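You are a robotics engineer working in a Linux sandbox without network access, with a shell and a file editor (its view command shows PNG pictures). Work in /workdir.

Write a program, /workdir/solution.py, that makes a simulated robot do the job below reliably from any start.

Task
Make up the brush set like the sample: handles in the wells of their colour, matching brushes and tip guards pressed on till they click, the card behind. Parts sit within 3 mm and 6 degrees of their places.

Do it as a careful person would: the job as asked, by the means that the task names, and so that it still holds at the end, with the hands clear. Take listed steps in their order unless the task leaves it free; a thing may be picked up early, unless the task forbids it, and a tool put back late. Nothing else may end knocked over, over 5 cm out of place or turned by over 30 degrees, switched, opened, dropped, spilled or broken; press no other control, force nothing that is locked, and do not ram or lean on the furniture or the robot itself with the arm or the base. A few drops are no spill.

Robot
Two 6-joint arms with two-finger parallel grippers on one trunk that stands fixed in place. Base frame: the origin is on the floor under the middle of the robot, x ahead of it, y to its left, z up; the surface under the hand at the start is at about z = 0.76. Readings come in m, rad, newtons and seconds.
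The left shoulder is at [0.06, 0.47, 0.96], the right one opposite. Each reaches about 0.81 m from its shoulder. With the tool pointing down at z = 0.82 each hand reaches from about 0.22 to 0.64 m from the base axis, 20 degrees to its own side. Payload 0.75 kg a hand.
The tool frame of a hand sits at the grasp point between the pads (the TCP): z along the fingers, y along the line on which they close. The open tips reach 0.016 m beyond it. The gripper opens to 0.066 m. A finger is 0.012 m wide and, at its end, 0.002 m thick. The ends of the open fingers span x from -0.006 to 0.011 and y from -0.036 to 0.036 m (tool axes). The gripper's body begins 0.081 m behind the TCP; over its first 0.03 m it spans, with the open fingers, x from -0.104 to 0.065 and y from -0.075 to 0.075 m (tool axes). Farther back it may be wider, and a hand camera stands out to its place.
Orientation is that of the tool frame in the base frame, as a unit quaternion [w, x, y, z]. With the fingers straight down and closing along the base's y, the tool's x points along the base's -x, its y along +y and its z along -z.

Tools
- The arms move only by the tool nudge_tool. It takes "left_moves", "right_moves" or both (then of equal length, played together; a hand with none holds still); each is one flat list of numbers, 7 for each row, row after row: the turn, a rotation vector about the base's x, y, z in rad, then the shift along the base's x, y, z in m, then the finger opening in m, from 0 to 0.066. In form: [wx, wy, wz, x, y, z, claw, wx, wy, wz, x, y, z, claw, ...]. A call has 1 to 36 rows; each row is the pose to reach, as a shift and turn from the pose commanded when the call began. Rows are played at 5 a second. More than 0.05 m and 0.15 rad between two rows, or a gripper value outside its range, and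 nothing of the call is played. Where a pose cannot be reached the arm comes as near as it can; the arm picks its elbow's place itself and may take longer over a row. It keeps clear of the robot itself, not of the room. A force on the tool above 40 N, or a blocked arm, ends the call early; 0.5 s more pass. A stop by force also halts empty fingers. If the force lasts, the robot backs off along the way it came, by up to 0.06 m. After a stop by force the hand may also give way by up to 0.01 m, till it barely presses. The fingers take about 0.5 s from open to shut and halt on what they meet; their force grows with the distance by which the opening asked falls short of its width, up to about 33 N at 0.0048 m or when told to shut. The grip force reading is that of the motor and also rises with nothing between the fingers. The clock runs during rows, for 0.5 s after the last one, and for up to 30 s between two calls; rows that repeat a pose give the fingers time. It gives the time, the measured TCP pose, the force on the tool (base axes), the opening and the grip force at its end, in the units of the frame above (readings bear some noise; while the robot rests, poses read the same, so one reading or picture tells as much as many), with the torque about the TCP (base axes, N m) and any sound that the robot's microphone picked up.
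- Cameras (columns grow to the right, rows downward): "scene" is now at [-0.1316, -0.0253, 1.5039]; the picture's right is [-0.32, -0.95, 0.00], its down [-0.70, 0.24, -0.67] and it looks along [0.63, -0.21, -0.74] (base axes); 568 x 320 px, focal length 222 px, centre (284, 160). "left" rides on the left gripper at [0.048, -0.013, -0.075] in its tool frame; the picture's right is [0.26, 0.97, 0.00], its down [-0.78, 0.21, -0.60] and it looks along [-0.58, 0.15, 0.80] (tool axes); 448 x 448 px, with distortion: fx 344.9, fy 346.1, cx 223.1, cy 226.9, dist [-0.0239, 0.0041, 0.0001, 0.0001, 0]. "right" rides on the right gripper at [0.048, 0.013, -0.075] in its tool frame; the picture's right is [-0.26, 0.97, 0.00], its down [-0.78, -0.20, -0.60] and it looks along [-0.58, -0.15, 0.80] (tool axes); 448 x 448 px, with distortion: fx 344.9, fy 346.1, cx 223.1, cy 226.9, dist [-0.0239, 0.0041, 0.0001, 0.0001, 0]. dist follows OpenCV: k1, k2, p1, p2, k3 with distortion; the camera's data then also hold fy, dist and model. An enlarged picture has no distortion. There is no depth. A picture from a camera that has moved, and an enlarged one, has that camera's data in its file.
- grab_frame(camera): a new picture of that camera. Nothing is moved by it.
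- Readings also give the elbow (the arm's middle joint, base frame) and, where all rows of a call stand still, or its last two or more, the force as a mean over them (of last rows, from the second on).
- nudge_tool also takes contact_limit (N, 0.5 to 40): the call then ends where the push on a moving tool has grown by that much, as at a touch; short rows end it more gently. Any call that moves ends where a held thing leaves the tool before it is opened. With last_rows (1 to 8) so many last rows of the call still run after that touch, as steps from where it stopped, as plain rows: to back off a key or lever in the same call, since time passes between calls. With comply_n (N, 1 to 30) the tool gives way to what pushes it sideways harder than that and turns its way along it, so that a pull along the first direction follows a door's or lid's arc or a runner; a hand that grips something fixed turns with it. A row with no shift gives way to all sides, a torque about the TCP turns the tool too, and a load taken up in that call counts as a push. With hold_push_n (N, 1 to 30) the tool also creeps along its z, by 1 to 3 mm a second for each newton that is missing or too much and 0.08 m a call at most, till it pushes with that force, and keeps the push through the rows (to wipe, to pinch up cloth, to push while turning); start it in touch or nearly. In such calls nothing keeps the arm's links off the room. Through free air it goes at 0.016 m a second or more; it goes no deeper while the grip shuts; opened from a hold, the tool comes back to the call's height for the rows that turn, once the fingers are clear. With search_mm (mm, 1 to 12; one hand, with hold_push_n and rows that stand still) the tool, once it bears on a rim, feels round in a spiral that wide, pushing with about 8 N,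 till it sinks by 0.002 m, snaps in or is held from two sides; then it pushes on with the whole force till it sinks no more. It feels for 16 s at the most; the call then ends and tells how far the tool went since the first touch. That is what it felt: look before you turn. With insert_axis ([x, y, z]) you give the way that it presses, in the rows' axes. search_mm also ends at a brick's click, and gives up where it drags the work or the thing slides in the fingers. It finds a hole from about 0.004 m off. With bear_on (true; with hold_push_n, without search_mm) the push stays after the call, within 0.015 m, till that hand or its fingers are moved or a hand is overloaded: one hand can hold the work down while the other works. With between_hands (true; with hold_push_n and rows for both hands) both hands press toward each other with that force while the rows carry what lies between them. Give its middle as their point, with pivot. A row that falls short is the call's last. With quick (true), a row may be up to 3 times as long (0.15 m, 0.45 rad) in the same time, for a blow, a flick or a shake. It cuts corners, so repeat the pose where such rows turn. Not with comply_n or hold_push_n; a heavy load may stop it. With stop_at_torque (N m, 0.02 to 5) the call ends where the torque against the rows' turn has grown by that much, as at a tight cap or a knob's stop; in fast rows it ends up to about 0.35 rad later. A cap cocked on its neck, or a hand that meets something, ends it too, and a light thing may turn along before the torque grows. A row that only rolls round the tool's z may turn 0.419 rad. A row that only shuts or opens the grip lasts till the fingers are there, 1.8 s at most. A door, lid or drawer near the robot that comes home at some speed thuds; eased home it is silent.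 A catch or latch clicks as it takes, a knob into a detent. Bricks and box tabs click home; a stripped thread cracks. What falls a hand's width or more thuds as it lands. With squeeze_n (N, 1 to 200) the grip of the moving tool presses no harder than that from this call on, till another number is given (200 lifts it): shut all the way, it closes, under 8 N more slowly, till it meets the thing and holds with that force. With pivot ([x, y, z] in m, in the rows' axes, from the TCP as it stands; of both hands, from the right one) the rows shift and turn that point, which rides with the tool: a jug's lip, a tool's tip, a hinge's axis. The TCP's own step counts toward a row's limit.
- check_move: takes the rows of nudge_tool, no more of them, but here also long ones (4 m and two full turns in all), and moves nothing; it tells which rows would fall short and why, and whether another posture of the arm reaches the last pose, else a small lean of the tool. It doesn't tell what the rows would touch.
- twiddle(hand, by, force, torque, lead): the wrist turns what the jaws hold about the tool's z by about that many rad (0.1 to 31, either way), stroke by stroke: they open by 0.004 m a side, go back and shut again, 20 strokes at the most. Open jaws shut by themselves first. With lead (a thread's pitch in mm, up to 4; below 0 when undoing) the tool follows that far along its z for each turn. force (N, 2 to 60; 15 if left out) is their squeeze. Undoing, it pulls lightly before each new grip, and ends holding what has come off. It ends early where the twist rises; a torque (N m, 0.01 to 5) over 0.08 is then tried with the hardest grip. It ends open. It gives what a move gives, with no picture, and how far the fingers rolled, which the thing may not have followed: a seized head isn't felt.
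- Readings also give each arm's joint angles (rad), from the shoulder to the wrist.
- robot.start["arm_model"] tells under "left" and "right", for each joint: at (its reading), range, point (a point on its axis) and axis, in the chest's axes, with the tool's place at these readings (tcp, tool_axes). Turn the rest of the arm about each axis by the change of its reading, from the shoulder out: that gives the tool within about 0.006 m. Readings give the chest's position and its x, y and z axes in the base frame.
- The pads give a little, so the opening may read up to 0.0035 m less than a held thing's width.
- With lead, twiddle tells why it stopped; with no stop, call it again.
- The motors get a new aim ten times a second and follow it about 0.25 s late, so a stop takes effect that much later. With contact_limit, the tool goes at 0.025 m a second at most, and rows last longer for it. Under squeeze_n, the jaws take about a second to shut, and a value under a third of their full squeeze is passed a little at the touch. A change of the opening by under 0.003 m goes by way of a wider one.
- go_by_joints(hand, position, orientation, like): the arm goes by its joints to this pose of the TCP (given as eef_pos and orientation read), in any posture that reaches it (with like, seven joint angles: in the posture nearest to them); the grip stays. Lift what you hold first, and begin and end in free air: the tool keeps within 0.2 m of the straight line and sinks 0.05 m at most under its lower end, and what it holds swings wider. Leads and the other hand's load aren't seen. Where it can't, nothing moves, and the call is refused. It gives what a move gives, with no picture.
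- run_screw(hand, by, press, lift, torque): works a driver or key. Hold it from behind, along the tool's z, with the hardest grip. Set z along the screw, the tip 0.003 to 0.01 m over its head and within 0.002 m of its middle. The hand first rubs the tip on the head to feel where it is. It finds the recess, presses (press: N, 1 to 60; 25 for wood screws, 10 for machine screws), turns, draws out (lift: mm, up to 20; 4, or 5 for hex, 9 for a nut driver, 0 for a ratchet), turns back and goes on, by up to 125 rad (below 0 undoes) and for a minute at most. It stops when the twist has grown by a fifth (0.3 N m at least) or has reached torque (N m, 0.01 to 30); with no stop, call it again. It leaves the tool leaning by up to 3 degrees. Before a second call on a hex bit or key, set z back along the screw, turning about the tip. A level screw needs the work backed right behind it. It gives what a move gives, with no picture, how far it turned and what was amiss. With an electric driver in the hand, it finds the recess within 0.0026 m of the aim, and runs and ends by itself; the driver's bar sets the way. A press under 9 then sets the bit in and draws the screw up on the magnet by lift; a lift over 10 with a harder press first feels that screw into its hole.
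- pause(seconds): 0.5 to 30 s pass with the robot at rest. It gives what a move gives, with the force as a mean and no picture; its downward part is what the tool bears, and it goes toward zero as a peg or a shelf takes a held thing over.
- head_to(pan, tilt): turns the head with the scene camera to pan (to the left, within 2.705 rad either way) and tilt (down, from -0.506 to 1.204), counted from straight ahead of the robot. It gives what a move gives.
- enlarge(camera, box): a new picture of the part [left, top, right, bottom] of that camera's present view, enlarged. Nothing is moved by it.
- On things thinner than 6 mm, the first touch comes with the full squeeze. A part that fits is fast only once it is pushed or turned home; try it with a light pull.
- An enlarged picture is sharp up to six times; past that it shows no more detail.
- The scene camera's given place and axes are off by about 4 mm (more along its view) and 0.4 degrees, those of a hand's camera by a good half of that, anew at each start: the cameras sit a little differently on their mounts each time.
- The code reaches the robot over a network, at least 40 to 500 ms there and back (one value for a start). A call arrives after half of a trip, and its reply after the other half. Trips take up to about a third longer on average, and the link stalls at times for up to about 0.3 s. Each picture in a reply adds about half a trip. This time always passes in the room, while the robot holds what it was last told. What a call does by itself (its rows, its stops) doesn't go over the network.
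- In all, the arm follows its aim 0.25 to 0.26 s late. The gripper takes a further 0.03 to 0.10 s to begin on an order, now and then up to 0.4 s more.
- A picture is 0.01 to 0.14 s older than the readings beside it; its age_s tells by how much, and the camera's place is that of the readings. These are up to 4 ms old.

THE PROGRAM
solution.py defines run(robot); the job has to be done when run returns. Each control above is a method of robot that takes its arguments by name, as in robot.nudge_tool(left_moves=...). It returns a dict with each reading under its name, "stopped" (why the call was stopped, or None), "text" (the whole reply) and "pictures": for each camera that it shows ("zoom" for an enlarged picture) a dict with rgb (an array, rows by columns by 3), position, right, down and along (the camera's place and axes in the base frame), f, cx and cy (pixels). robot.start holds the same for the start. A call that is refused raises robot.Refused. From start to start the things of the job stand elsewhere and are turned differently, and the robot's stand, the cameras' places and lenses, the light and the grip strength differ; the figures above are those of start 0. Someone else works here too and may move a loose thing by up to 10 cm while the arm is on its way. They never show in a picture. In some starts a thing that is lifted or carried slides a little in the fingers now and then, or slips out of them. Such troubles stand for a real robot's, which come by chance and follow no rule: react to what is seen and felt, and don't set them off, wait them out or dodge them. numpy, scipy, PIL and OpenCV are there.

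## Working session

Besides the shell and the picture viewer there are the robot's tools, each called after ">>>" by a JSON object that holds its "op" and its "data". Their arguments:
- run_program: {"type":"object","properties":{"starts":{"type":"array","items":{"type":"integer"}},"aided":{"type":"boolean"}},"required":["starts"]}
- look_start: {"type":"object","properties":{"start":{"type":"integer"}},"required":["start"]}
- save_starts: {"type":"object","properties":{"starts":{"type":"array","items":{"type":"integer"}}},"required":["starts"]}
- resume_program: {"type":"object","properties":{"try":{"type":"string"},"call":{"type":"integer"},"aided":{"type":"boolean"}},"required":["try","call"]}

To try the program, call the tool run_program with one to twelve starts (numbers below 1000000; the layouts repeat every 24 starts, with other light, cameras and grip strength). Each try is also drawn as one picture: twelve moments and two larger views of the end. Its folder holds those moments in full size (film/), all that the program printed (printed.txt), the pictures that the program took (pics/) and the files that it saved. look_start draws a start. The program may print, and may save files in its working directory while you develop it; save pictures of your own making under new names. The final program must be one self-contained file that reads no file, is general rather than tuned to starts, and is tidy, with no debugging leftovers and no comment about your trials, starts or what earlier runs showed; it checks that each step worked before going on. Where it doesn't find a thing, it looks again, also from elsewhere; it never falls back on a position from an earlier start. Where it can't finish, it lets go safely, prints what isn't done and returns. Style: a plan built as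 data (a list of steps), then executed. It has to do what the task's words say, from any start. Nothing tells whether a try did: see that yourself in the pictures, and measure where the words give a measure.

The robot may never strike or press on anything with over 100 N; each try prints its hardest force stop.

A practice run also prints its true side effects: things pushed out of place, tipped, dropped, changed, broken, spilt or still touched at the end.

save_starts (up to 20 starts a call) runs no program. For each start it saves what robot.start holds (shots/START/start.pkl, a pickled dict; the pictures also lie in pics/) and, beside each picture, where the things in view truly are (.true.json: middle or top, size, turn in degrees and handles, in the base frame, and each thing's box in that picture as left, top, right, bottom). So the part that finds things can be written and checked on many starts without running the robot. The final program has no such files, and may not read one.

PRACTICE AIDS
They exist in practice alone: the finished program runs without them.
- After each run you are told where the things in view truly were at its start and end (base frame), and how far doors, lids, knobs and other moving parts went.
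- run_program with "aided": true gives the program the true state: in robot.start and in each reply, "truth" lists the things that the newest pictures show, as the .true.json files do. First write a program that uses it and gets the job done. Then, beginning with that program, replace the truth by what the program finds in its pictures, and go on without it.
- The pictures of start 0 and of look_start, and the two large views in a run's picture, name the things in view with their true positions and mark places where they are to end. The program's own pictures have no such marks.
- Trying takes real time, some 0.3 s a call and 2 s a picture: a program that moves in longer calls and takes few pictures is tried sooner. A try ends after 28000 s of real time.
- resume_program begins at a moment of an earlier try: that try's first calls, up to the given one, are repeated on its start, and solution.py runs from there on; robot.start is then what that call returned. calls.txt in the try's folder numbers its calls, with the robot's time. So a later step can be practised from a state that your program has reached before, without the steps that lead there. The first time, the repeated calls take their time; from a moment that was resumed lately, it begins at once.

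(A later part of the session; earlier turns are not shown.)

>>> {"op": "run_program", "data": {"starts": [0,3,5,7], "aided": true}}

```text
start 0: the program ran to its end; ended at 142 s after 86 calls; force stops 0; side effects: bs handle yellow is still touched; bs handle yellow does not stay where it was left; picture: runs/010_start0/film.png
truly, at the start (base frame, m): empty brush stand middle [0.407, -0.146, 0.778], turned 155.0 degrees; red handle middle [0.454, 0.103, 0.809], turned -90.0 degrees; yellow handle middle [0.455, 0.211, 0.809], turned -90.0 degrees; green handle middle [0.454, 0.049, 0.809], turned -90.0 degrees; blue handle middle [0.455, 0.157, 0.809], turned -90.0 degrees; header card middle [0.501, -0.406, 0.826], turned -82.0 degrees; thin nylon brush middle [0.389, -0.394, 0.837], turned -82.0 degrees; red tip guard middle [0.365, 0.065, 0.777], turned 93.0 degrees; slim nylon brush middle [0.403, -0.501, 0.837], turned -82.0 degrees; yellow tip guard middle [0.379, 0.172, 0.777], turned -46.0 degrees; medium nylon brush middle [0.381, -0.341, 0.837], turned -82.0 degrees; green tip guard middle [0.36, 0.212, 0.777], turned -90.0 degrees; thick nylon brush middle [0.396, -0.448, 0.837], turned -82.0 degrees; blue tip guard middle [0.359, 0.104, 0.777], turned -90.0 degrees; brush board middle [0.442, -0.414, 0.772], turned -82.0 degrees; handle board middle [0.409, 0.13, 0.77], turned -90.0 degrees
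truly, at the end (base frame, m): empty brush stand middle [0.407, -0.146, 0.778], turned 155.0 degrees; red handle middle [0.452, 0.105, 0.809], turned -90.0 degrees; yellow handle middle [0.408, -0.09, 0.859], turned 176.0 degrees; green handle middle [0.453, 0.051, 0.809], turned -90.0 degrees; blue handle middle [0.347, -0.107, 0.808], turned -74.0 degrees; header card middle [0.501, -0.406, 0.826], turned -82.0 degrees; thin nylon brush middle [0.389, -0.394, 0.837], turned -82.0 degrees; slim nylon brush middle [0.403, -0.501, 0.837], turned -82.0 degrees; medium nylon brush middle [0.381, -0.341, 0.837], turned -82.0 degrees; thick nylon brush middle [0.396, -0.448, 0.837], turned -82.0 degrees; bench drawer middle [0.408, -0.07, 0.669], slid to 0.0 (shut 0.0, open 0.25); handle board middle [0.407, 0.132, 0.77], turned -90.0 degrees; half-bald tube brush middle [0.61, 0.015, 0.768], turned -90.0 degrees; dotted arm cloth middle [0.61, -0.292, 0.766], its own corners [[0.547, -0.159, 0.763], [0.575, -0.431, 0.763], [0.58, -0.432, 0.769], [0.553, -0.161, 0.769]], 53% lying open; brush board middle [0.442, -0.414, 0.772], turned -82.0 degrees; hairpin wire middle [0.69, -0.271, 0.762], turned -83.0 degrees
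truly, parts that move: bench drawer slides from 0 (shut) to 250 (open) mm: 0 at the start, 0 to 0 on the way, 0 at the end; black feeder lever turns from 0 (shut) to 8 (open) degrees: -0 at the start, -0 to -0 on the way, -0 at the end

    ~~~~~~~~~~~~~~~~^^^^^^^^^^^^^^^^
  File "/workdir/src/j_job.py", line 124, in sight_mouth
    self.sight_stand(pic)
    ~~~~~~~~~~~~~~~~^^^^^
  File "/workdir/src/g_cell.py", line 108, in sight_stand
    raise Setback("the stand is not where it was")
core.Setback: the stand is not where it was

start 3: the program ran to its end; ended at 220 s after 142 calls; force stops 0; side effects: bs handle red is still touched; picture: runs/010_start3/film.png
truly, at the start (base frame, m): empty brush stand middle [0.418, -0.089, 0.778], turned -172.0 degrees; red handle middle [0.478, 0.121, 0.809], turned -86.0 degrees; yellow handle middle [0.47, 0.229, 0.809], turned -86.0 degrees; green handle middle [0.482, 0.067, 0.809], turned -86.0 degrees; blue handle middle [0.474, 0.175, 0.809], turned -86.0 degrees; header card middle [0.497, -0.35, 0.826], turned -85.0 degrees; thin nylon brush middle [0.385, -0.333, 0.837], turned -85.0 degrees; red tip guard middle [0.393, 0.073, 0.777], turned -53.0 degrees; slim nylon brush middle [0.395, -0.44, 0.837], turned -85.0 degrees; yellow tip guard middle [0.379, 0.168, 0.777], turned -86.0 degrees; medium nylon brush middle [0.381, -0.279, 0.837], turned -85.0 degrees; green tip guard middle [0.375, 0.238, 0.777], turned -48.0 degrees; thick nylon brush middle [0.39, -0.387, 0.837], turned -85.0 degrees; blue tip guard middle [0.374, 0.104, 0.777], turned 12.0 degrees; handle board middle [0.431, 0.145, 0.77], turned -86.0 degrees; brush board middle [0.438, -0.355, 0.772], turned -85.0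 degrees
truly, at the end (base frame, m): empty brush stand middle [0.418, -0.089, 0.778], turned -172.0 degrees; red handle middle [0.473, -0.025, 0.858], turned -147.0 degrees; yellow handle middle [0.44, -0.074, 0.808], turned -77.0 degrees; green handle middle [0.393, -0.082, 0.808], turned -88.0 degrees; blue handle middle [0.346, -0.087, 0.808], turned -88.0 degrees; header card middle [0.497, -0.35, 0.826], turned -85.0 degrees; thin nylon brush middle [0.385, -0.333, 0.837], turned -85.0 degrees; slim nylon brush middle [0.395, -0.44, 0.837], turned -85.0 degrees; medium nylon brush middle [0.381, -0.279, 0.837], turned -85.0 degrees; thick nylon brush middle [0.39, -0.387, 0.837], turned -85.0 degrees; half-bald tube brush middle [0.61, 0.015, 0.768], turned -90.0 degrees; handle board middle [0.426, 0.148, 0.77], turned -85.0 degrees; bench drawer middle [0.408, -0.07, 0.669], slid to 0.0 (shut 0.0, open 0.25); dotted arm cloth middle [0.61, -0.292, 0.766], its own corners [[0.547, -0.159, 0.763], [0.575, -0.431, 0.763], [0.58, -0.432, 0.769], [0.553, -0.161, 0.769]], 53% lying open; hairpin wire middle [0.696, -0.266, 0.764], turned -84.0 degrees; black feeder lever middle [0.672, 0.264, 0.831], turned to -0.0 degrees (shut 0.0, open 8.0)
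truly, parts that move: bench drawer slides from 0 (shut) to 250 (open) mm: 0 at the start, 0 to 0 on the way, 0 at the end; black feeder lever turns from 0 (shut) to 8 (open) degrees: -0 at the start, -0 to -0 on the way, -0 at the end

    ~~~~~~~~~~~~~~~~^^^^^^^^^^^^^^^^
  File "/workdir/src/j_job.py", line 124, in sight_mouth
    self.sight_stand(pic)
    ~~~~~~~~~~~~~~~~^^^^^
  File "/workdir/src/g_cell.py", line 108, in sight_stand
    raise Setback("the stand is not where it was")
core.Setback: the stand is not where it was

start 5: the program ran to its end; ended at 64 s after 39 calls; force stops 0; side effects: bs handle green is still touched; picture: runs/010_start5/film.png
truly, at the start (base frame, m): empty brush stand middle [0.421, -0.129, 0.778], turned -170.0 degrees; red handle middle [0.467, 0.075, 0.809], turned -82.0 degrees; yellow handle middle [0.452, 0.182, 0.809], turned -82.0 degrees; green handle middle [0.474, 0.022, 0.809], turned -82.0 degrees; blue handle middle [0.459, 0.129, 0.809], turned -82.0 degrees; header card middle [0.511, -0.381, 0.826], turned -89.0 degrees; thin nylon brush middle [0.401, -0.355, 0.837], turned -89.0 degrees; red tip guard middle [0.38, 0.009, 0.777], turned -82.0 degrees; slim nylon brush middle [0.402, -0.463, 0.837], turned -89.0 degrees; yellow tip guard middle [0.365, 0.116, 0.777], turned -82.0 degrees; medium nylon brush middle [0.401, -0.301, 0.837], turned -89.0 degrees; green tip guard middle [0.376, 0.175, 0.777], turned 27.0 degrees; thick nylon brush middle [0.402, -0.409, 0.837], turned -89.0 degrees; blue tip guard middle [0.373, 0.062, 0.777], turned -82.0 degrees; handle board middle [0.418, 0.096, 0.77], turned -82.0 degrees; brush board middle [0.452, -0.382, 0.772], turned -89.0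 degrees
truly, at the end (base frame, m): empty brush stand middle [0.421, -0.129, 0.778], turned -170.0 degrees; red handle middle [0.466, 0.074, 0.809], turned -82.0 degrees; yellow handle middle [0.451, 0.181, 0.809], turned -82.0 degrees; green handle middle [0.365, -0.132, 0.854], turned -111.0 degrees; blue handle middle [0.459, 0.127, 0.809], turned -82.0 degrees; header card middle [0.511, -0.381, 0.826], turned -89.0 degrees; thin nylon brush middle [0.401, -0.355, 0.837], turned -89.0 degrees; red tip guard middle [0.379, 0.008, 0.777], turned -82.0 degrees; slim nylon brush middle [0.402, -0.463, 0.837], turned -89.0 degrees; medium nylon brush middle [0.401, -0.301, 0.837], turned -89.0 degrees; thick nylon brush middle [0.402, -0.409, 0.837], turned -89.0 degrees; bench drawer middle [0.408, -0.07, 0.669], slid to 0.0 (shut 0.0, open 0.25); handle board middle [0.418, 0.095, 0.77], turned -82.0 degrees; brush board middle [0.452, -0.382, 0.772], turned -89.0 degrees; half-bald tube brush middle [0.61, 0.015, 0.768], turned -90.0 degrees; dotted arm cloth middle [0.61, -0.292, 0.766], its own corners [[0.547, -0.159, 0.763], [0.575, -0.431, 0.763], [0.58, -0.432, 0.769], [0.553, -0.161, 0.769]], 53% lying open
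truly, parts that move: bench drawer slides from 0 (shut) to 250 (open) mm: 0 at the start, 0 to 0 on the way, 0 at the end; black feeder lever turns from 0 (shut) to 8 (open) degrees: -0 at the start, -0 to -0 on the way, -0 at the end

    ~~~~~~~~~~~~~~~~^^^^^^^^^^^^^^^^
  File "/workdir/src/j_job.py", line 124, in sight_mouth
    self.sight_stand(pic)
    ~~~~~~~~~~~~~~~~^^^^^
  File "/workdir/src/g_cell.py", line 108, in sight_stand
    raise Setback("the stand is not where it was")
core.Setback: the stand is not where it was

start 7: the program ran to its end; ended at 107 s after 66 calls; force stops 0; side effects: bs handle red is still touched; picture: runs/010_start7/film.png
truly, at the start (base frame, m): empty brush stand middle [0.434, -0.14, 0.778], turned 123.0 degrees; red handle middle [0.452, 0.087, 0.809], turned -90.0 degrees; yellow handle middle [0.452, 0.195, 0.809], turned -90.0 degrees; green handle middle [0.452, 0.033, 0.809], turned -90.0 degrees; blue handle middle [0.452, 0.141, 0.809], turned -90.0 degrees; header card middle [0.486, -0.44, 0.826], turned -96.0 degrees; thin nylon brush middle [0.379, -0.402, 0.837], turned -96.0 degrees; red tip guard middle [0.357, 0.033, 0.777], turned -90.0 degrees; slim nylon brush middle [0.368, -0.509, 0.837], turned -96.0 degrees; yellow tip guard middle [0.357, 0.141, 0.777], turned -90.0 degrees; medium nylon brush middle [0.384, -0.348, 0.837], turned -96.0 degrees; green tip guard middle [0.371, 0.203, 0.777], turned 126.0 degrees; thick nylon brush middle [0.374, -0.456, 0.837], turned -96.0 degrees; blue tip guard middle [0.357, 0.087, 0.777], turned -90.0 degrees; handle board middle [0.407, 0.114, 0.77], turned -90.0 degrees; brush board middle [0.426, -0.434, 0.772], turned -96.0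 degrees
truly, at the end (base frame, m): empty brush stand middle [0.434, -0.14, 0.778], turned 123.0 degrees; red handle middle [0.436, -0.186, 0.859], turned -147.0 degrees; yellow handle middle [0.452, 0.194, 0.809], turned -91.0 degrees; green handle middle [0.43, -0.113, 0.808], turned -99.0 degrees; blue handle middle [0.451, 0.14, 0.809], turned -90.0 degrees; header card middle [0.486, -0.44, 0.826], turned -96.0 degrees; thin nylon brush middle [0.379, -0.402, 0.837], turned -96.0 degrees; slim nylon brush middle [0.368, -0.509, 0.837], turned -96.0 degrees; medium nylon brush middle [0.384, -0.348, 0.837], turned -96.0 degrees; thick nylon brush middle [0.374, -0.456, 0.837], turned -96.0 degrees; dotted arm cloth middle [0.61, -0.292, 0.766], its own corners [[0.547, -0.159, 0.763], [0.575, -0.431, 0.763], [0.58, -0.432, 0.769], [0.553, -0.161, 0.769]], 53% lying open; bench drawer middle [0.408, -0.07, 0.669], slid to 0.0 (shut 0.0, open 0.25); brush board middle [0.426, -0.434, 0.772], turned -96.0 degrees; half-bald tube brush middle [0.61, 0.015, 0.768], turned -90.0 degrees; hairpin wire middle [0.69, -0.271, 0.762], turned -83.0 degrees; hairpin wire middle [0.689, -0.278, 0.76], turned -81.0 degrees
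truly, parts that move: bench drawer slides from 0 (shut) to 250 (open) mm: 0 at the start, 0 to 0 on the way, 0 at the end; black feeder lever turns from 0 (shut) to 8 (open) degrees: -0 at the start, -0 to -0 on the way, -0 at the end

    ~~~~~~~~~~~~~~~~^^^^^^^^^^^^^^^^
  File "/workdir/src/j_job.py", line 124, in sight_mouth
    self.sight_stand(pic)
    ~~~~~~~~~~~~~~~~^^^^^
  File "/workdir/src/g_cell.py", line 108, in sight_stand
    raise Setback("the stand is not where it was")
core.Setback: the stand is not where it was
```

```bash
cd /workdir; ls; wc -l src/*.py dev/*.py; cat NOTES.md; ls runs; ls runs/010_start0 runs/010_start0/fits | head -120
```

```text
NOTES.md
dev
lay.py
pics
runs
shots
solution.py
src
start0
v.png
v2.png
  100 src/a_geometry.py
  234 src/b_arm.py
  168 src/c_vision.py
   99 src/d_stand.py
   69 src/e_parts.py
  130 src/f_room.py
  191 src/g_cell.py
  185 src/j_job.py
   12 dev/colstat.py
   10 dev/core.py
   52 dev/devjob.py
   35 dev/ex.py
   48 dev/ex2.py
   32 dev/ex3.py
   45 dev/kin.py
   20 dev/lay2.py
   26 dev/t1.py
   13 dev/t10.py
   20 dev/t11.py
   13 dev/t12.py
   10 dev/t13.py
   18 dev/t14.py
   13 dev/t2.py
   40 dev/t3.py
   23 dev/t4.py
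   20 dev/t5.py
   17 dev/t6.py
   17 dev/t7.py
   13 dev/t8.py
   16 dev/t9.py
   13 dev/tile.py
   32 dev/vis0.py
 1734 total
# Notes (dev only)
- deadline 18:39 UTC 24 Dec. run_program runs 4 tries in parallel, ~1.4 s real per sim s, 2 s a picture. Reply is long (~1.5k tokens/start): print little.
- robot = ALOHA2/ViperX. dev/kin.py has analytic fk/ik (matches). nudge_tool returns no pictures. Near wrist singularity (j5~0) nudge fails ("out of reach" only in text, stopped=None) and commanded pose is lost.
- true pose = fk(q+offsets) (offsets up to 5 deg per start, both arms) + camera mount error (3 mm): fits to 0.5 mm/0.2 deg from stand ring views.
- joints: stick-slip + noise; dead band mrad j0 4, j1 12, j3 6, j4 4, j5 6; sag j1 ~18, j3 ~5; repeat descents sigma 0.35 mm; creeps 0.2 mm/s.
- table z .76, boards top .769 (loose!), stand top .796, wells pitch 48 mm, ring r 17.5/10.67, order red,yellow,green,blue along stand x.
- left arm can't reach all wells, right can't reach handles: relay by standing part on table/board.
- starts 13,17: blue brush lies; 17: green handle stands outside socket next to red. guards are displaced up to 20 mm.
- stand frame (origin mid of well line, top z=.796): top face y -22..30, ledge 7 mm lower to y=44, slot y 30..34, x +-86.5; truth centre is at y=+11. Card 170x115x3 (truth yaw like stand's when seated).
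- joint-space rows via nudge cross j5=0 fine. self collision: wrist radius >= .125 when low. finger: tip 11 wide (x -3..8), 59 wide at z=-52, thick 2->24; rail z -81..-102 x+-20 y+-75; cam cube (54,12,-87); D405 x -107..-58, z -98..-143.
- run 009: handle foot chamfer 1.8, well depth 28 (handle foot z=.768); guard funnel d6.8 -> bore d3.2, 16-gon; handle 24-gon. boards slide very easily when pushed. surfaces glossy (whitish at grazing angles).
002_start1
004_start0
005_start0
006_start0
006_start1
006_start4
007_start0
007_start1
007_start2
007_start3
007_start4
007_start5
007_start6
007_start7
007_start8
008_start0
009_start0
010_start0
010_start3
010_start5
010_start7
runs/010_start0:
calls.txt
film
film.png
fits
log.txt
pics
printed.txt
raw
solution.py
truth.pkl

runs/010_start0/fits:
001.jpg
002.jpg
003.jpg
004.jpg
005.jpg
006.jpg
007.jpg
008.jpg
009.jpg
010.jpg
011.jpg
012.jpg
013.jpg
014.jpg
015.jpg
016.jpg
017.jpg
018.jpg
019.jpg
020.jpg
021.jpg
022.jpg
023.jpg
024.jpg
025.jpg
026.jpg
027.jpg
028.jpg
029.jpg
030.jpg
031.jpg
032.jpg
```

```bash
cd /workdir; cat src/a_geometry.py src/b_arm.py
```

```text
import numpy as np
import cv2
from scipy.optimize import least_squares
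from scipy.spatial.transform import Rotation

MM = 0.001
DEG = np.pi / 180
UP = np.array([0.0, 0.0, 1.0])
UNITS = np.repeat([MM, DEG], 3)


class Setback(Exception):
    """A step did not work out and may be tried again."""


class Stopped(Setback):
    """An arm did not get to the end of its move."""


# ---------------------------------------------------------------- geometry

def norm(v):
    return float(np.linalg.norm(v))


def unit(v):
    return np.asarray(v, float) / max(norm(v), 1e-12)


def wrap(angle):
    return (angle + np.pi) % (2 * np.pi) - np.pi


def turn(vector):
    return cv2.Rodrigues(np.asarray(vector, float))[0]


def turn_of(matrix):
    return Rotation.from_matrix(matrix).as_rotvec()


def turn_between(a, b):
    """The shortest rotation vector that takes direction a to direction b."""
    axis = np.cross(a, b)
    return unit(axis) * np.arctan2(norm(axis), np.dot(a, b))


def about(axis, angle):
    """Rotation matrices about a coordinate axis, for an angle or an array of them."""
    angle = np.asarray(angle, float)
    i, j = (axis + 1) % 3, (axis + 2) % 3
    out = np.zeros(angle.shape + (3, 3))
    out[..., axis, axis] = 1
    out[..., i, i] = out[..., j, j] = np.cos(angle)
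    out[..., j, i] = np.sin(angle)
    out[..., i, j] = -np.sin(angle)
    return out


def frame(rotation=np.eye(3), place=(0, 0, 0)):
    out = np.eye(4)
    out[:3, :3], out[:3, 3] = rotation, place
    return out


def level(x, y, z, yaw=0.0):
    return frame(about(2, yaw), (x, y, z))


def yaw_of(pose):
    return float(np.arctan2(pose[1, 0], pose[0, 0]))


def inverse(pose):
    return frame(pose[:3, :3].T, -pose[:3, :3].T @ pose[:3, 3])


def carry(pose, points):
    return np.asarray(points, float) @ pose[:3, :3].T + pose[:3, 3]


def shifted(pose, by):
    return frame(pose[:3, :3], pose[:3, 3] + by)


def twisted(pose, twist):
    """The pose shifted by twist[:3] and turned about its own origin by twist[3:]."""
    return frame(turn(twist[3:]) @ pose[:3, :3], pose[:3, 3] + twist[:3])


def twist_to(pose, goal):
    return np.r_[goal[:3, 3] - pose[:3, 3], turn_of(goal[:3, :3] @ pose[:3, :3].T)]


def tool_axes(heading, tilt, flipped=False):
    """Fingers down, then swung by tilt to point toward heading; they close level."""
    return (about(2, heading) @ about(1, -tilt) @ np.diag([-1.0, 1.0, -1.0])
            @ about(2, np.pi * flipped))


# ---------------------------------------------------------------- the arms

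JOINTS = [0, 1, 3, 4, 5, 6]          # of the seven readings, the third is no joint
UPPER_ARM, ELBOW_BEND, FOREARM, HAND = 0.3059, 0.1974, 0.3, 0.1997
DEAD_BAND = np.array([5, 12, 6, 5, 7, 5]) * 1e-3     # rad that friction holds each joint
STIFFNESS = np.array([100, 265, 227, 20, 110, 10])    # N m for each rad that a joint is off its aim
FULL_OPEN = 0.066


class Arm:
    """Kinematics and driver of one arm. Poses are true ones: readings plus joint offsets."""

    def __init__(self, link, side):
        model = link.robot.start["arm_model"][side]
        self.link, self.side = link, side
        self.sign = 1 if side == "right" else -1
        self.shoulder = np.add(model["point"][1], link.reply["chest position"])
        self.limits = np.array(model["range"])[JOINTS]
        self.offsets = np.zeros(6)
        self.mount_error = np.zeros(6)
        self.given_mount = inverse(self.read_pose) @ given_pose(link.robot.start["pictures"][side])
        self.opening = min(self.width, FULL_OPEN)
        self.held = None
        self.rest()
        self.commanded, self.synced = self.read_pose, False

    def reading(self, name):
        return self.link.reply[f"{self.side}_{name}"]

    @property
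    def read_joints(self):
        return np.array(self.reading("joint angles"))[JOINTS]

    @property
    def read_pose(self):
        rotation = Rotation.from_quat(np.roll(self.reading("orientation"), -1))
        return frame(rotation.as_matrix(), self.reading("eef_pos"))

    @property
    def width(self):
        return self.reading("grip_width")

    @property
    def joints(self):
        return self.read_joints + self.offsets

    @property
    def pose(self):
        return self.correction(self.read_joints, self.offsets) @ self.read_pose

    @property
    def mount(self):
        return self.given_mount @ twisted(np.eye(4), self.mount_error)

    def correction(self, read_joints, offsets):
        return self.forward(read_joints + offsets) @ inverse(self.forward(read_joints))

    def chain(self, q):
        """Elbow, wrist and tool pose for joint angles, or for an array of them."""
        q = np.asarray(q, float)
        swing = about(2, self.sign * q[..., 0])
        elbow = self.shoulder + (swing @ about(1, q[..., 1] + ELBOW_BEND))[..., 2] * UPPER_ARM
        fore = swing @ about(1, q[..., 1] + q[..., 2])
        wrist = elbow + fore[..., 2] * FOREARM
        tool = np.zeros(q.shape[:-1] + (4, 4))
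        tool[..., :3, :3] = (fore @ about(2, self.sign * q[..., 3]) @ about(1, q[..., 4])
                             @ about(2, self.sign * q[..., 5]))
        tool[..., :3, 3] = wrist + tool[..., :3, 2] * HAND
        tool[..., 3, 3] = 1
        return elbow, wrist, tool

    def forward(self, q):
        return self.chain(q)[2]

    def postures(self, pose):
        """The joint angles, within their limits, that give a tool pose."""
        reach = pose[:3, 3] - pose[:3, 2] * HAND - self.shoulder
        span = norm(reach)
        if not 0.05 < span < UPPER_ARM + FOREARM - 2 * MM:
            return []
        swing = np.arctan2(reach[1], reach[0])
        at_shoulder = np.arccos((UPPER_ARM ** 2 + span ** 2 - FOREARM ** 2) / (2 * UPPER_ARM * span))
        at_elbow = np.arccos((UPPER_ARM ** 2 + FOREARM ** 2 - span ** 2) / (2 * UPPER_ARM * FOREARM))
        upper = np.arccos(reach[2] / span) - at_shoulder
        fore = upper + np.pi - at_elbow
        m = (about(2, swing) @ about(1, fore)).T @ pose[:3, :3]
        out = []
        for s in (1, -1):
            q = np.array([self.sign * swing, upper - ELBOW_BEND, fore - upper + ELBOW_BEND,
                          self.sign * np.arctan2(s * m[1, 2], s * m[0, 2]),
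                          s * np.arccos(np.clip(m[2, 2], -1, 1)),
                          self.sign * np.arctan2(s * m[2, 1], -s * m[2, 0])])
            read = q - self.offsets
            if np.all((read > self.limits[:, 0] + 0.06) & (read < self.limits[:, 1] - 0.06)):
                out.append(q)
        return out

    def posture_near(self, pose, near):
        found = self.postures(pose)
        return min(found, key=lambda q: norm(q - near)) if found else None

    def line(self, q, goal, step=0.01):
        """Postures along the straight way from posture q to a tool pose, or None."""
        start = self.forward(q)
        twist = twist_to(start, goal)
        count = int(max(norm(twist[:3]) / step, norm(twist[3:]) / 0.08)) + 1
        out = []
        for i in range(1, count + 1):
            following = self.posture_near(twisted(start, twist * i / count), q)
            if following is None or np.abs(following - q).max() > 0.4:
                return None
            out.append(following)
            q = following
        return out

    def jacobian(self, q):
        poses = self.forward(q + np.vstack([np.zeros(6), np.eye(6) * 1e-5]))
        return np.array([twist_to(poses[0], pose) for pose in poses[1:]]).T / 1e-5

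    def aim_for(self, q):
        """The pose to command so that the arm, for all its sag and friction, rests in posture q."""
        elbow, wrist, _ = self.chain(q)
        sag = np.zeros(6)
        sag[1] = 0.043 * norm((wrist - self.shoulder)[:2])
        sag[2] = 0.022 * norm((wrist - elbow)[:2])
        return self.forward(q - self.offsets - sag + 0.8 * DEAD_BAND * self.sense + self.trim + self.push)

    def play(self, postures, pushes=None, **options):
        """Plays postures as rows, with further rows between them where steps are too long."""
        aims = [self.commanded]
        for i, q in enumerate(postures):
            self.sense = np.clip(self.sense + 4 * (q - self.target) / DEAD_BAND, -1, 1)
            self.target, self.push = q, self.push if pushes is None else pushes[i]
            twist = twist_to(aims[-1], self.aim_for(q))
            count = int(max(norm(twist[:3]) / 0.048, norm(twist[3:]) / 0.145)) + 1
            aims += [twisted(aims[-1], twist * k / count) for k in range(1, count + 1)]
        for first in range(1, len(aims), 36):
            rows = []
            for aim in aims[first:first + 36]:
                twist = twist_to(self.commanded, aim)
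                rows += [*twist[3:], *twist[:3], self.opening]
            reply = self.link.call("nudge_tool", **{f"{self.side}_moves": [float(x) for x in rows]},
                                   **options)
            self.commanded = aim
            why = reply["stopped"] or ("out of reach" if "out of reach" in reply["text"] else None)
            if why:
                self.rest()
                self.commanded, self.synced = self.aim_for(self.target), False
                raise Stopped(f"the {self.side} arm was stopped: {why}")

    def rest(self):
        """Takes the posture that the arm is in for the one that it should be in."""
        self.target, (self.trim, self.sense, self.push) = self.joints, np.zeros((3, 6))

    def follow(self, way, speed=1.0, **options):
        """Moves through a list of postures, easing in and out; speed 1 is the fastest."""
        way = np.vstack([self.target, way])
        way = np.vstack([np.linspace(a, b, 4, endpoint=False) for a, b in zip(way, way[1:])] + [way[-1]])
        poses = self.forward(way)
        steps = np.abs([twist_to(a, b) for a, b in zip(poses, poses[1:])])
        effort = np.max([np.linalg.norm(steps[:, :3], axis=1) / 0.04,
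                         np.linalg.norm(steps[:, 3:], axis=1) / 0.12,
                         np.abs(np.diff(way, axis=0)).max(1) / 0.13], 0) / speed
        done = np.r_[0, np.cumsum(effort + 1e-9)]
        count = int(done[-1]) + 2
        pace = np.minimum(1, np.minimum(np.arange(1, count + 1), np.arange(count, 0, -1)) / 2)
        marks = np.cumsum(pace) / pace.sum() * done[-1]
        self.play(np.array([np.interp(marks, done, joint) for joint in way.T]).T, **options)

    def glide(self, pose, speed=0.4, **options):
        way = self.line(self.target, pose)
        if way is None:
            raise Setback(f"the {self.side} arm cannot go straight there")
        self.follow(way, speed, **options)

    def settle(self, pose, back=UP, tolerance=0.6 * MM, tries=5):
        """Comes to a pose from one side, with a better aim each time, till it rests there.

        Every joint arrives the way that it turns when the tool goes on from there, so that
        friction holds it back by the same amount each time and in the move that follows.
        """
        q = self.posture_near(pose, self.target)
        if q is None:
            raise Setback(f"out of the {self.side} arm's reach")
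        jacobian = self.jacobian(q)
        lead = np.linalg.solve(jacobian, np.r_[back * 0.007, 0, 0, 0])
        lead = np.where(lead < 0, -1, 1) * np.maximum(np.abs(lead), 1.4 * DEAD_BAND)
        if norm(self.forward(self.target)[:3, 3] - pose[:3, 3]) > 0.025:
            self.glide(self.forward(q + lead), 0.6)
        for attempt in range(tries):
            self.play([q + lead * share for share in (1, 1, 0.6, 0.25, 0, 0)])
            miss = twist_to(self.pose, pose)
            if norm(miss[:3] - 0.5 * back * (miss[:3] @ back)) < tolerance:
                break
            self.trim = self.trim + np.linalg.solve(jacobian, miss) * (0.6 if attempt else 0.9)

    def press(self, force, point):
        """Presses straight down at a point with so many newtons, by aiming beyond the posture."""
        load = np.array([0, 0, -force])
        lever = point - self.forward(self.target)[:3, 3]
        push = self.jacobian(self.target).T @ np.r_[load, np.cross(lever, load)] / STIFFNESS
        steps = int(abs(push[1] - self.push[1]) / 0.009) + 1
        pushes = [*np.linspace(self.push, push, steps + 1)[1:], push]
        self.play([self.target] * len(pushes), pushes)

    def grip(self, opening, **options):
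        self.opening = float(np.clip(opening, 0, FULL_OPEN))
        self.play([self.target] * 3, **options)

    def jump(self, q):
        """Goes to a posture by the joints; this also makes the commanded pose known."""
        self.rest()
        aim = self.aim_for(q)
        self.link.call("go_by_joints", hand=self.side, position=aim[:3, 3].tolist(),
                       orientation=np.roll(Rotation.from_matrix(aim[:3, :3]).as_quat(), 1).tolist(),
                       like=np.insert(q - self.offsets, 2, 0.0).tolist())
        self.commanded, self.target, self.synced = aim, q, True


class Link:
    """The robot, with its newest readings."""

    def __init__(self, robot):
        self.robot, self.reply = robot, robot.start
        self.clicks = 0

    def call(self, name, **arguments):
        reply = getattr(self.robot, name)(**arguments)
        if "left_eef_pos" in reply:
            self.reply = reply
        self.clicks += "click" in reply["text"]
        return reply
```

```bash
cd /workdir; cat src/c_vision.py src/d_stand.py src/e_parts.py
```

```text
# ---------------------------------------------------------------- pictures

COLOURS = ("red", "yellow", "green", "blue")


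def given_pose(data):
    left, _, right = np.linalg.svd(np.array([data["right"], data["down"], data["along"]], float).T)
    return frame(left @ right, data["position"])


def is_colour(rgb, colour):
    r, g, b = np.moveaxis(np.asarray(rgb, np.float32), -1, 0)
    if colour == "red":
        return (r - g > 0.4 * r + 4) & (r - b > 0.42 * r + 4) & (g - b < 0.27 * (r - b))
    if colour == "yellow":
        return (g - b > 0.46 * g + 5) & (g > 0.57 * r) & (g < 1.05 * r)
    if colour == "green":
        return (g - r > 0.2 * g + 4) & (g - b > 0.2 * g + 4)
    if colour == "blue":
        return (b - r > 0.28 * b + 4) & (b - g > 0.17 * b + 3)
    return (b - r > 0.2 * b + 4) & (g - r > 0.15 * g)          # the card's dark blue band


class Picture:
    def __init__(self, data, pose):
        self.rgb = np.ascontiguousarray(data["rgb"], np.uint8)
        self.values = self.rgb.astype(np.float32)
        self.size = np.array(self.rgb.shape[1::-1])
        self.given, self.pose = given_pose(data), pose
        self.focal = np.array([data["f"], data.get("fy", data["f"])], float)
        self.centre = np.array([data["cx"], data["cy"]], float)
        self.dist = np.array(data.get("dist", np.zeros(2)), float)
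        self.masks = {}
        self.covered = np.zeros(self.rgb.shape[:2], np.uint8)

    def project(self, points):
        local = carry(inverse(self.pose), points)
        flat = local[..., :2] / np.maximum(local[..., 2:], 0.01)
        r2 = np.minimum((flat ** 2).sum(-1, keepdims=True), 1.5)
        return flat * (1 + self.dist[0] * r2 + self.dist[1] * r2 ** 2) * self.focal + self.centre

    def rays(self, pixels):
        flat = bent = (np.asarray(pixels, float) - self.centre) / self.focal
        for _ in range(3):
            r2 = (flat ** 2).sum(-1, keepdims=True)
            flat = bent / (1 + self.dist[0] * r2 + self.dist[1] * r2 ** 2)
        return np.concatenate([flat, np.ones_like(r2)], -1) @ self.pose[:3, :3].T

    def at_height(self, pixels, z):
        rays, eye = self.rays(pixels), self.pose[:3, 3]
        return eye + rays * (z - eye[2]) / np.minimum(rays[..., 2:], -1e-3)

    def shows(self, pixels, border=2):
        inside = np.clip(pixels, border, self.size - 1 - border)
        return np.all(inside == pixels, -1) & (self.covered[tuple(inside.astype(int).T[::-1])] == 0)

    def sample(self, pixels):
        pixels = pixels.astype(np.float32)
        return cv2.remap(self.values, pixels[..., 0], pixels[..., 1], cv2.INTER_LINEAR,
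                         borderMode=cv2.BORDER_REPLICATE)

    def mask(self, colour):
        if colour not in self.masks:
            self.masks[colour] = is_colour(cv2.GaussianBlur(self.values, (0, 0), 0.6), colour)
        return self.masks[colour]

    def scale(self, point):
        """Pixels to a metre at a point."""
        return self.focal[0] / max((point - self.pose[:3, 3]) @ self.pose[:3, 2], 0.02)

    def edges(self, pixels, normals, colour, reach, gloss):
        """How far along each outward normal the colour ends, and where it was found to.

        A shiny rim may hide the colour for the last gloss pixels.
        """
        steps = np.arange(-2 * int(reach + gloss + 3), 2 * int(reach + 3) + 1) / 2
        profile = self.sample(pixels[:, None] + normals[:, None] * steps[:, None])
        coloured = is_colour(profile, colour)
        slope = np.linalg.norm(np.roll(profile, -1, 1) - np.roll(profile, 1, 1), axis=-1)
        inside = np.any([np.roll(coloured, k, 1) for k in range(4, 5 + int(2 * gloss))], 0)
        score = slope * (inside & ~np.roll(coloured, -4, 1) & (np.abs(steps) <= reach))
        best = (score / (1 + (steps / reach) ** 2)).argmax(1)
        rows = np.arange(len(best))[:, None]
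        around = np.clip(best[:, None] + np.arange(-3, 4), 0, len(steps) - 1)
        peak = score[rows[:, 0], best]
        weights = np.maximum(slope[rows, around] - 0.4 * peak[:, None], 0) + 1e-9
        return (weights * steps[around]).sum(1) / weights.sum(1), peak > 8


def circle(radius, centre, count=48):
    angles = np.arange(count) * 2 * np.pi / count
    return np.c_[np.cos(angles), np.sin(angles), 0 * angles] * radius + centre


def fit_edges(pic, pose, spread, borders, first_reach=2.5 * MM):
    """Fits a pose to colour edges.

    spread is the covariance of the pose's twist; borders(pic, pose) lists (colour, points,
    next points), each pair a short piece of edge with the colour on its right in the picture.
    Returns the pose, the picture's information about it and the share of the edges that fit.
    """
    prior, start = np.linalg.inv(spread), pose
    information, share = np.zeros((6, 6)), 0.0
    scale = pic.scale(pose[:3, 3])
    for least, span in ((4, first_reach), (3, 1.2 * MM), (2, 0.6 * MM), (2, 0.5 * MM)):
        reach = max(least, span * scale)
        points, normals, targets, count = [], [], [], 0
        for colour, here, there in borders(pic, pose):
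            pixels = pic.project(carry(pose, here))
            along = pic.project(carry(pose, there)) - pixels
            normal = along[:, ::-1] * [1, -1] / (np.linalg.norm(along, axis=1, keepdims=True) + 1e-9)
            pixels, here = pixels + along / 2, (here + there) / 2
            seen = pic.shows(pixels, 4)
            if seen.any():
                offset, found = pic.edges(pixels[seen], normal[seen], colour, reach, 0.7 * MM * scale)
                points.append(here[seen][found])
                normals.append(normal[seen][found])
                targets.append((pixels[seen] + normal[seen] * offset[:, None])[found])
                count += int(seen.sum())
        if sum(map(len, points)) < 10:
            return start, np.zeros((6, 6)), 0.0
        points, normals, targets = np.vstack(points), np.vstack(normals), np.vstack(targets)
        noise = max(0.35, reach / 5)
        for _ in range(4):
            world = carry(pose, points)
            pixels = pic.project(world)
            miss = ((targets - pixels) * normals).sum(1)
            push = np.stack([((pic.project(world + d) - pixels) * normals).sum(1) / 1e-5
                             for d in np.eye(3) * 1e-5], 1)
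            rows = np.c_[push, np.cross(world - pose[:3, 3], push)]
            weights = 1 / (1 + (miss / (1.5 * noise)) ** 2) ** 2 / (4 * noise ** 2)
            information = rows.T @ (rows * weights[:, None])
            pull = rows.T @ (weights * miss) + prior @ twist_to(pose, start)
            pose = twisted(pose, np.linalg.solve(information + prior, pull))
        share = float((np.abs(miss) < max(0.9, 0.3 * MM * scale)).sum() / count)
    return pose, information, share


def line_up(pic, pose, spread, colour, outlines):
    """Shifts a pose till its outlines in the picture cover the likeliest patch of its colour."""
    points, pixels = (np.vstack(v) for v in zip(*outlines))
    middle = carry(pose, points.mean(0))
    push = (pic.project(middle + np.eye(3) * 1e-5) - pic.project(middle)).T / 1e-5
    arm = np.c_[np.eye(3), -np.cross(np.eye(3), middle - pose[:3, 3])]
    seen = push @ arm @ spread @ arm.T @ push.T + 4 * np.eye(2)
    band = int(max(2, 2.5 * MM * pic.scale(middle)))
    corner = np.floor(pixels.min(0)).astype(int) - band
    if np.ptp(pixels, axis=0).max() > 2 * pic.size.max():
        return pose
    shape = np.zeros(np.ceil(pixels.max(0) - corner).astype(int)[::-1] + band + 1, np.uint8)
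    for _, outline in outlines:
        cv2.fillConvexPoly(shape, np.round(outline - corner).astype(np.int32), 1)
    template = 2.0 * shape - cv2.dilate(shape, np.ones((2 * band + 1,) * 2))
    span = np.minimum(3.5 * np.sqrt(np.diag(seen)), 250).astype(int)
    votes = ((pic.mask(colour) - 0.35) * (pic.covered == 0)).astype(np.float32)
    window = cv2.warpAffine(votes, np.c_[np.eye(2), span - corner],
                            tuple(int(v) for v in np.array(shape.shape[::-1]) + 2 * span))
    match = cv2.matchTemplate(window, template.astype(np.float32), cv2.TM_CCORR) / shape.sum()
    shifts = np.stack(np.meshgrid(*(np.arange(-s, s + 1) for s in span)), -1)
    match -= 0.015 * (shifts @ np.linalg.inv(seen) * shifts).sum(-1)
    shift = shifts.reshape(-1, 2)[match.argmax()]
    return twisted(pose, spread @ arm.T @ push.T @ np.linalg.solve(seen, shift))


def spread_of(shift, turns):
    return np.diag(np.r_[np.ones(3) * shift, np.ones(3) * turns] ** 2)


# ---------------------------------------------------------------- the stand

TABLE, BOARD = 0.76, 0.769
STAND_TOP = TABLE + 0.036
WELLS = {colour: np.array([(i - 1.5) * 0.048, 0.0, 0.0]) for i, colour in enumerate(COLOURS)}
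RING_OUTER, RING_INNER = 0.0175, 0.0107


def ring_borders(colours, inner=True):
    def borders(pic, pose):
        out = []
        for colour in colours:
            outer = circle(RING_OUTER * 1.002, WELLS[colour])[::-1]
            out.append((colour, outer, np.roll(outer, -1, 0)))
            if inner:
                hole = circle(RING_INNER * 1.002, WELLS[colour])
                out.append((colour, hole, np.roll(hole, -1, 0)))
        return out
    return borders


def ring_centres(pic, colour):
    """Middles of the closed rings of a colour, taken to lie at the height of the stand."""
    contours, tree = cv2.findContours(pic.mask(colour).astype(np.uint8), cv2.RETR_CCOMP,
                                      cv2.CHAIN_APPROX_NONE)
    out = []
    for i, contour in enumerate(contours):
        if tree[0, i, 3] >= 0 and len(contour) >= 8:
            rim = pic.at_height(contour[:, 0], STAND_TOP)
            radii = np.linalg.norm(rim - rim.mean(0), axis=1)
            if 0.008 < radii.mean() < 0.015 and radii.std() < 0.25 * radii.mean():
                out.append(rim.mean(0))
    return out


def find_empty_stand(pic):
    """Pose of the stand from its open rings, with the picture's information, or None."""
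    rings = [(colour, centre) for colour in COLOURS for centre in ring_centres(pic, colour)]
    best = []
    for i, (first, a) in enumerate(rings):
        for second, b in rings[i + 1:]:
            gap = WELLS[second][0] - WELLS[first][0]
            if gap > 0 and 0.8 < norm(b - a) / gap < 1.25:
                row = [(colour, c) for colour, c in rings
                       if norm(a + (b - a) * (WELLS[colour][0] - WELLS[first][0]) / gap - c) < 0.008]
                best = max(best, row, key=len)
    if len(best) < 2:
        return None
    local, seen = np.array([WELLS[colour] for colour, _ in best]), np.array([c for _, c in best])
    along = seen[-1] - seen[0]
    pose = level(0, 0, 0, np.arctan2(along[1], along[0]))
    pose[:3, 3] = (seen - carry(pose, local)).mean(0)
    pixels, loose = pic.project(seen), np.repeat([0.03, 4 * DEG], 3)
    pose = twisted(pose, least_squares(
        lambda x: np.r_[(pic.project(carry(twisted(pose, x), local)) - pixels).ravel(), x / loose],
        np.zeros(6), x_scale=loose).x)
    pose, information, share = fit_edges(pic, pose, np.diag(loose ** 2), ring_borders(COLOURS))
    return (pose, information) if share > 0.4 else None


def calibrate(arms, sightings):
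    """Joint offsets, camera mount errors and the stand's pose from sightings of the stand.

    A sighting is (camera, joint readings, the camera's given pose, the stand's pose in the
    camera's frame, the whitening matrix of that pose's twist).
    Returns the scene camera's error, the stand's pose and the worst misfit.
    """
    hand_spread = np.r_[np.array([2, 1, 1, 3, 3, 4]) * DEG, [2.5 * MM] * 3, [0.25 * DEG] * 3]
    spread = np.r_[hand_spread, hand_spread, 4 * MM, 4 * MM, 8 * MM, [0.4 * DEG] * 3]
    first = sightings[0][2] @ sightings[0][3]

    def stand_of(x):
        return level(first[0, 3] + x[30], first[1, 3] + x[31], STAND_TOP, yaw_of(first) + x[32])

    def misfits(x):
        out = []
        for camera, joints, given, seen, whiten in sightings:
            own = {"left": x[:12], "right": x[12:24], "scene": x[24:30]}[camera]
            eye = given @ twisted(np.eye(4), own[-6:])
            if camera != "scene":
                eye = arms[camera].correction(joints, own[:6]) @ eye
            out.append(whiten @ twist_to(seen, inverse(eye) @ stand_of(x)))
        return np.array(out)

    x = least_squares(lambda x: np.r_[misfits(x).ravel(), x[:30] / spread], np.zeros(33),
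                      x_scale=0.01, method="lm").x
    for side, own in (("left", x[:12]), ("right", x[12:24])):
        arms[side].target = arms[side].target + own[:6] - arms[side].offsets
        arms[side].offsets, arms[side].mount_error = own[:6], own[6:]
    return x[24:30], stand_of(x), float(np.linalg.norm(misfits(x), axis=1).max())


def sighting(camera, joints, pic, pose, information):
    to_camera = np.kron(np.eye(2), pic.pose[:3, :3].T)
    spread = np.linalg.inv(information + np.eye(6)) + spread_of(0.4 * MM, 0.15 * DEG)
    whiten = np.linalg.cholesky(np.linalg.inv(to_camera @ spread @ to_camera.T)).T
    return camera, joints, pic.given, inverse(pic.pose) @ pose, whiten


# ---------------------------------------------------------------- the parts

# Coloured pieces of each kind as outlines of (height, radius), in mm from the lower end.
OUTLINES = {
    "handle": [[(0, 8.2), (1.8, 10.04), (79, 10.04), (80, 9)]],
    "brush": [[(15, 6.56), (31, 6.56), (33, 5)], [(0, 3), (1, 3.75), (15, 3.75)]],
    "guard": [[(0, 5.3), (0.8, 6.06), (12.8, 6.06), (16, 2.8)]],
}
BRISTLE_RADIUS = {"red": 7, "yellow": 10.5, "green": 14.5, "blue": 18}
CARD_SIZE = np.array([0.17, 0.003, 0.115])
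PAD_MIDDLE = 2.5 * MM


class Part:
    """A handle, brush or guard: round about its z, with the origin at its lower end."""

    def __init__(self, kind, colour):
        self.kind, self.colour, self.name = kind, colour, f"{colour} {kind}"
        self.pose = self.spread = None
        self.fitted = False
        self.sunk = 0.0          # how much of its lower end a socket hides
        self.outlines = [np.array(outline) * MM for outline in OUTLINES[kind]]
        self.radius = self.outlines[0][:, 1].max()
        self.drums = [(o[0, 0], o[-1, 0], o[:, 1].max()) for o in self.outlines]
        if kind == "brush":
            self.drums += [(0.033, 0.134, 1.5 * MM), (0.06, 0.127, BRISTLE_RADIUS[colour] * MM)]

    def solids(self, pose):
        return [(pose @ level(0, 0, (low + high) / 2), (0, 0, (high - low) / 2), radius)
                for low, high, radius in self.drums]

    def spheres(self):
        return np.array([(0, 0, z, radius) for low, high, radius in self.drums
                         for z in np.linspace(low + radius / 2, high - radius / 2,
                                              int((high - low) / 0.012) + 2)])

    def surround(self, pose, margin):
        """Points around the coloured pieces, to frame a picture."""
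        return np.vstack([carry(pose, circle(r + margin, (0, 0, z + dz), 8))
                          for outline in self.outlines for z, r in outline for dz in (-margin, margin)])

    def hulls(self, pic, pose, above=0.0):
        """For each coloured piece, the points of its border in a picture, going clockwise."""
        out = []
        for outline in self.outlines:
            if outline[-1, 0] > above:
                points = np.vstack([circle(r, (0, 0, max(z, above))) for z, r in outline])
                pixels = pic.project(carry(pose, points)).astype(np.float32)
                order = cv2.convexHull(pixels, returnPoints=False)[:, 0]
                out.append((points[order], pixels[order]))
        return out

    def borders(self, above=0.0):
        def borders(pic, pose):
            hulls, out = self.hulls(pic, pose, above), []
            for points, pixels in hulls:
                lengths = np.linalg.norm(np.roll(pixels, -1, 0) - pixels, axis=1)
                done = np.r_[0, np.cumsum(lengths)]
                marks = np.linspace(0, done[-1], int(np.clip(done[-1] / 3, 24, 160)))
                path = np.array([np.interp(marks, done, np.r_[c, c[0]]) for c in points.T]).T
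                keep = path[:-1, 2] > (above + 0.5 * MM if above else -1)
                for other in (other for _, other in hulls if other is not pixels):
                    keep &= [cv2.pointPolygonTest(other, (float(u), float(v)), True) < -2
                             for u, v in pic.project(carry(pose, path[:-1]))]
                out.append((self.colour, path[:-1][keep], path[1:][keep]))
            return out
        return borders
```

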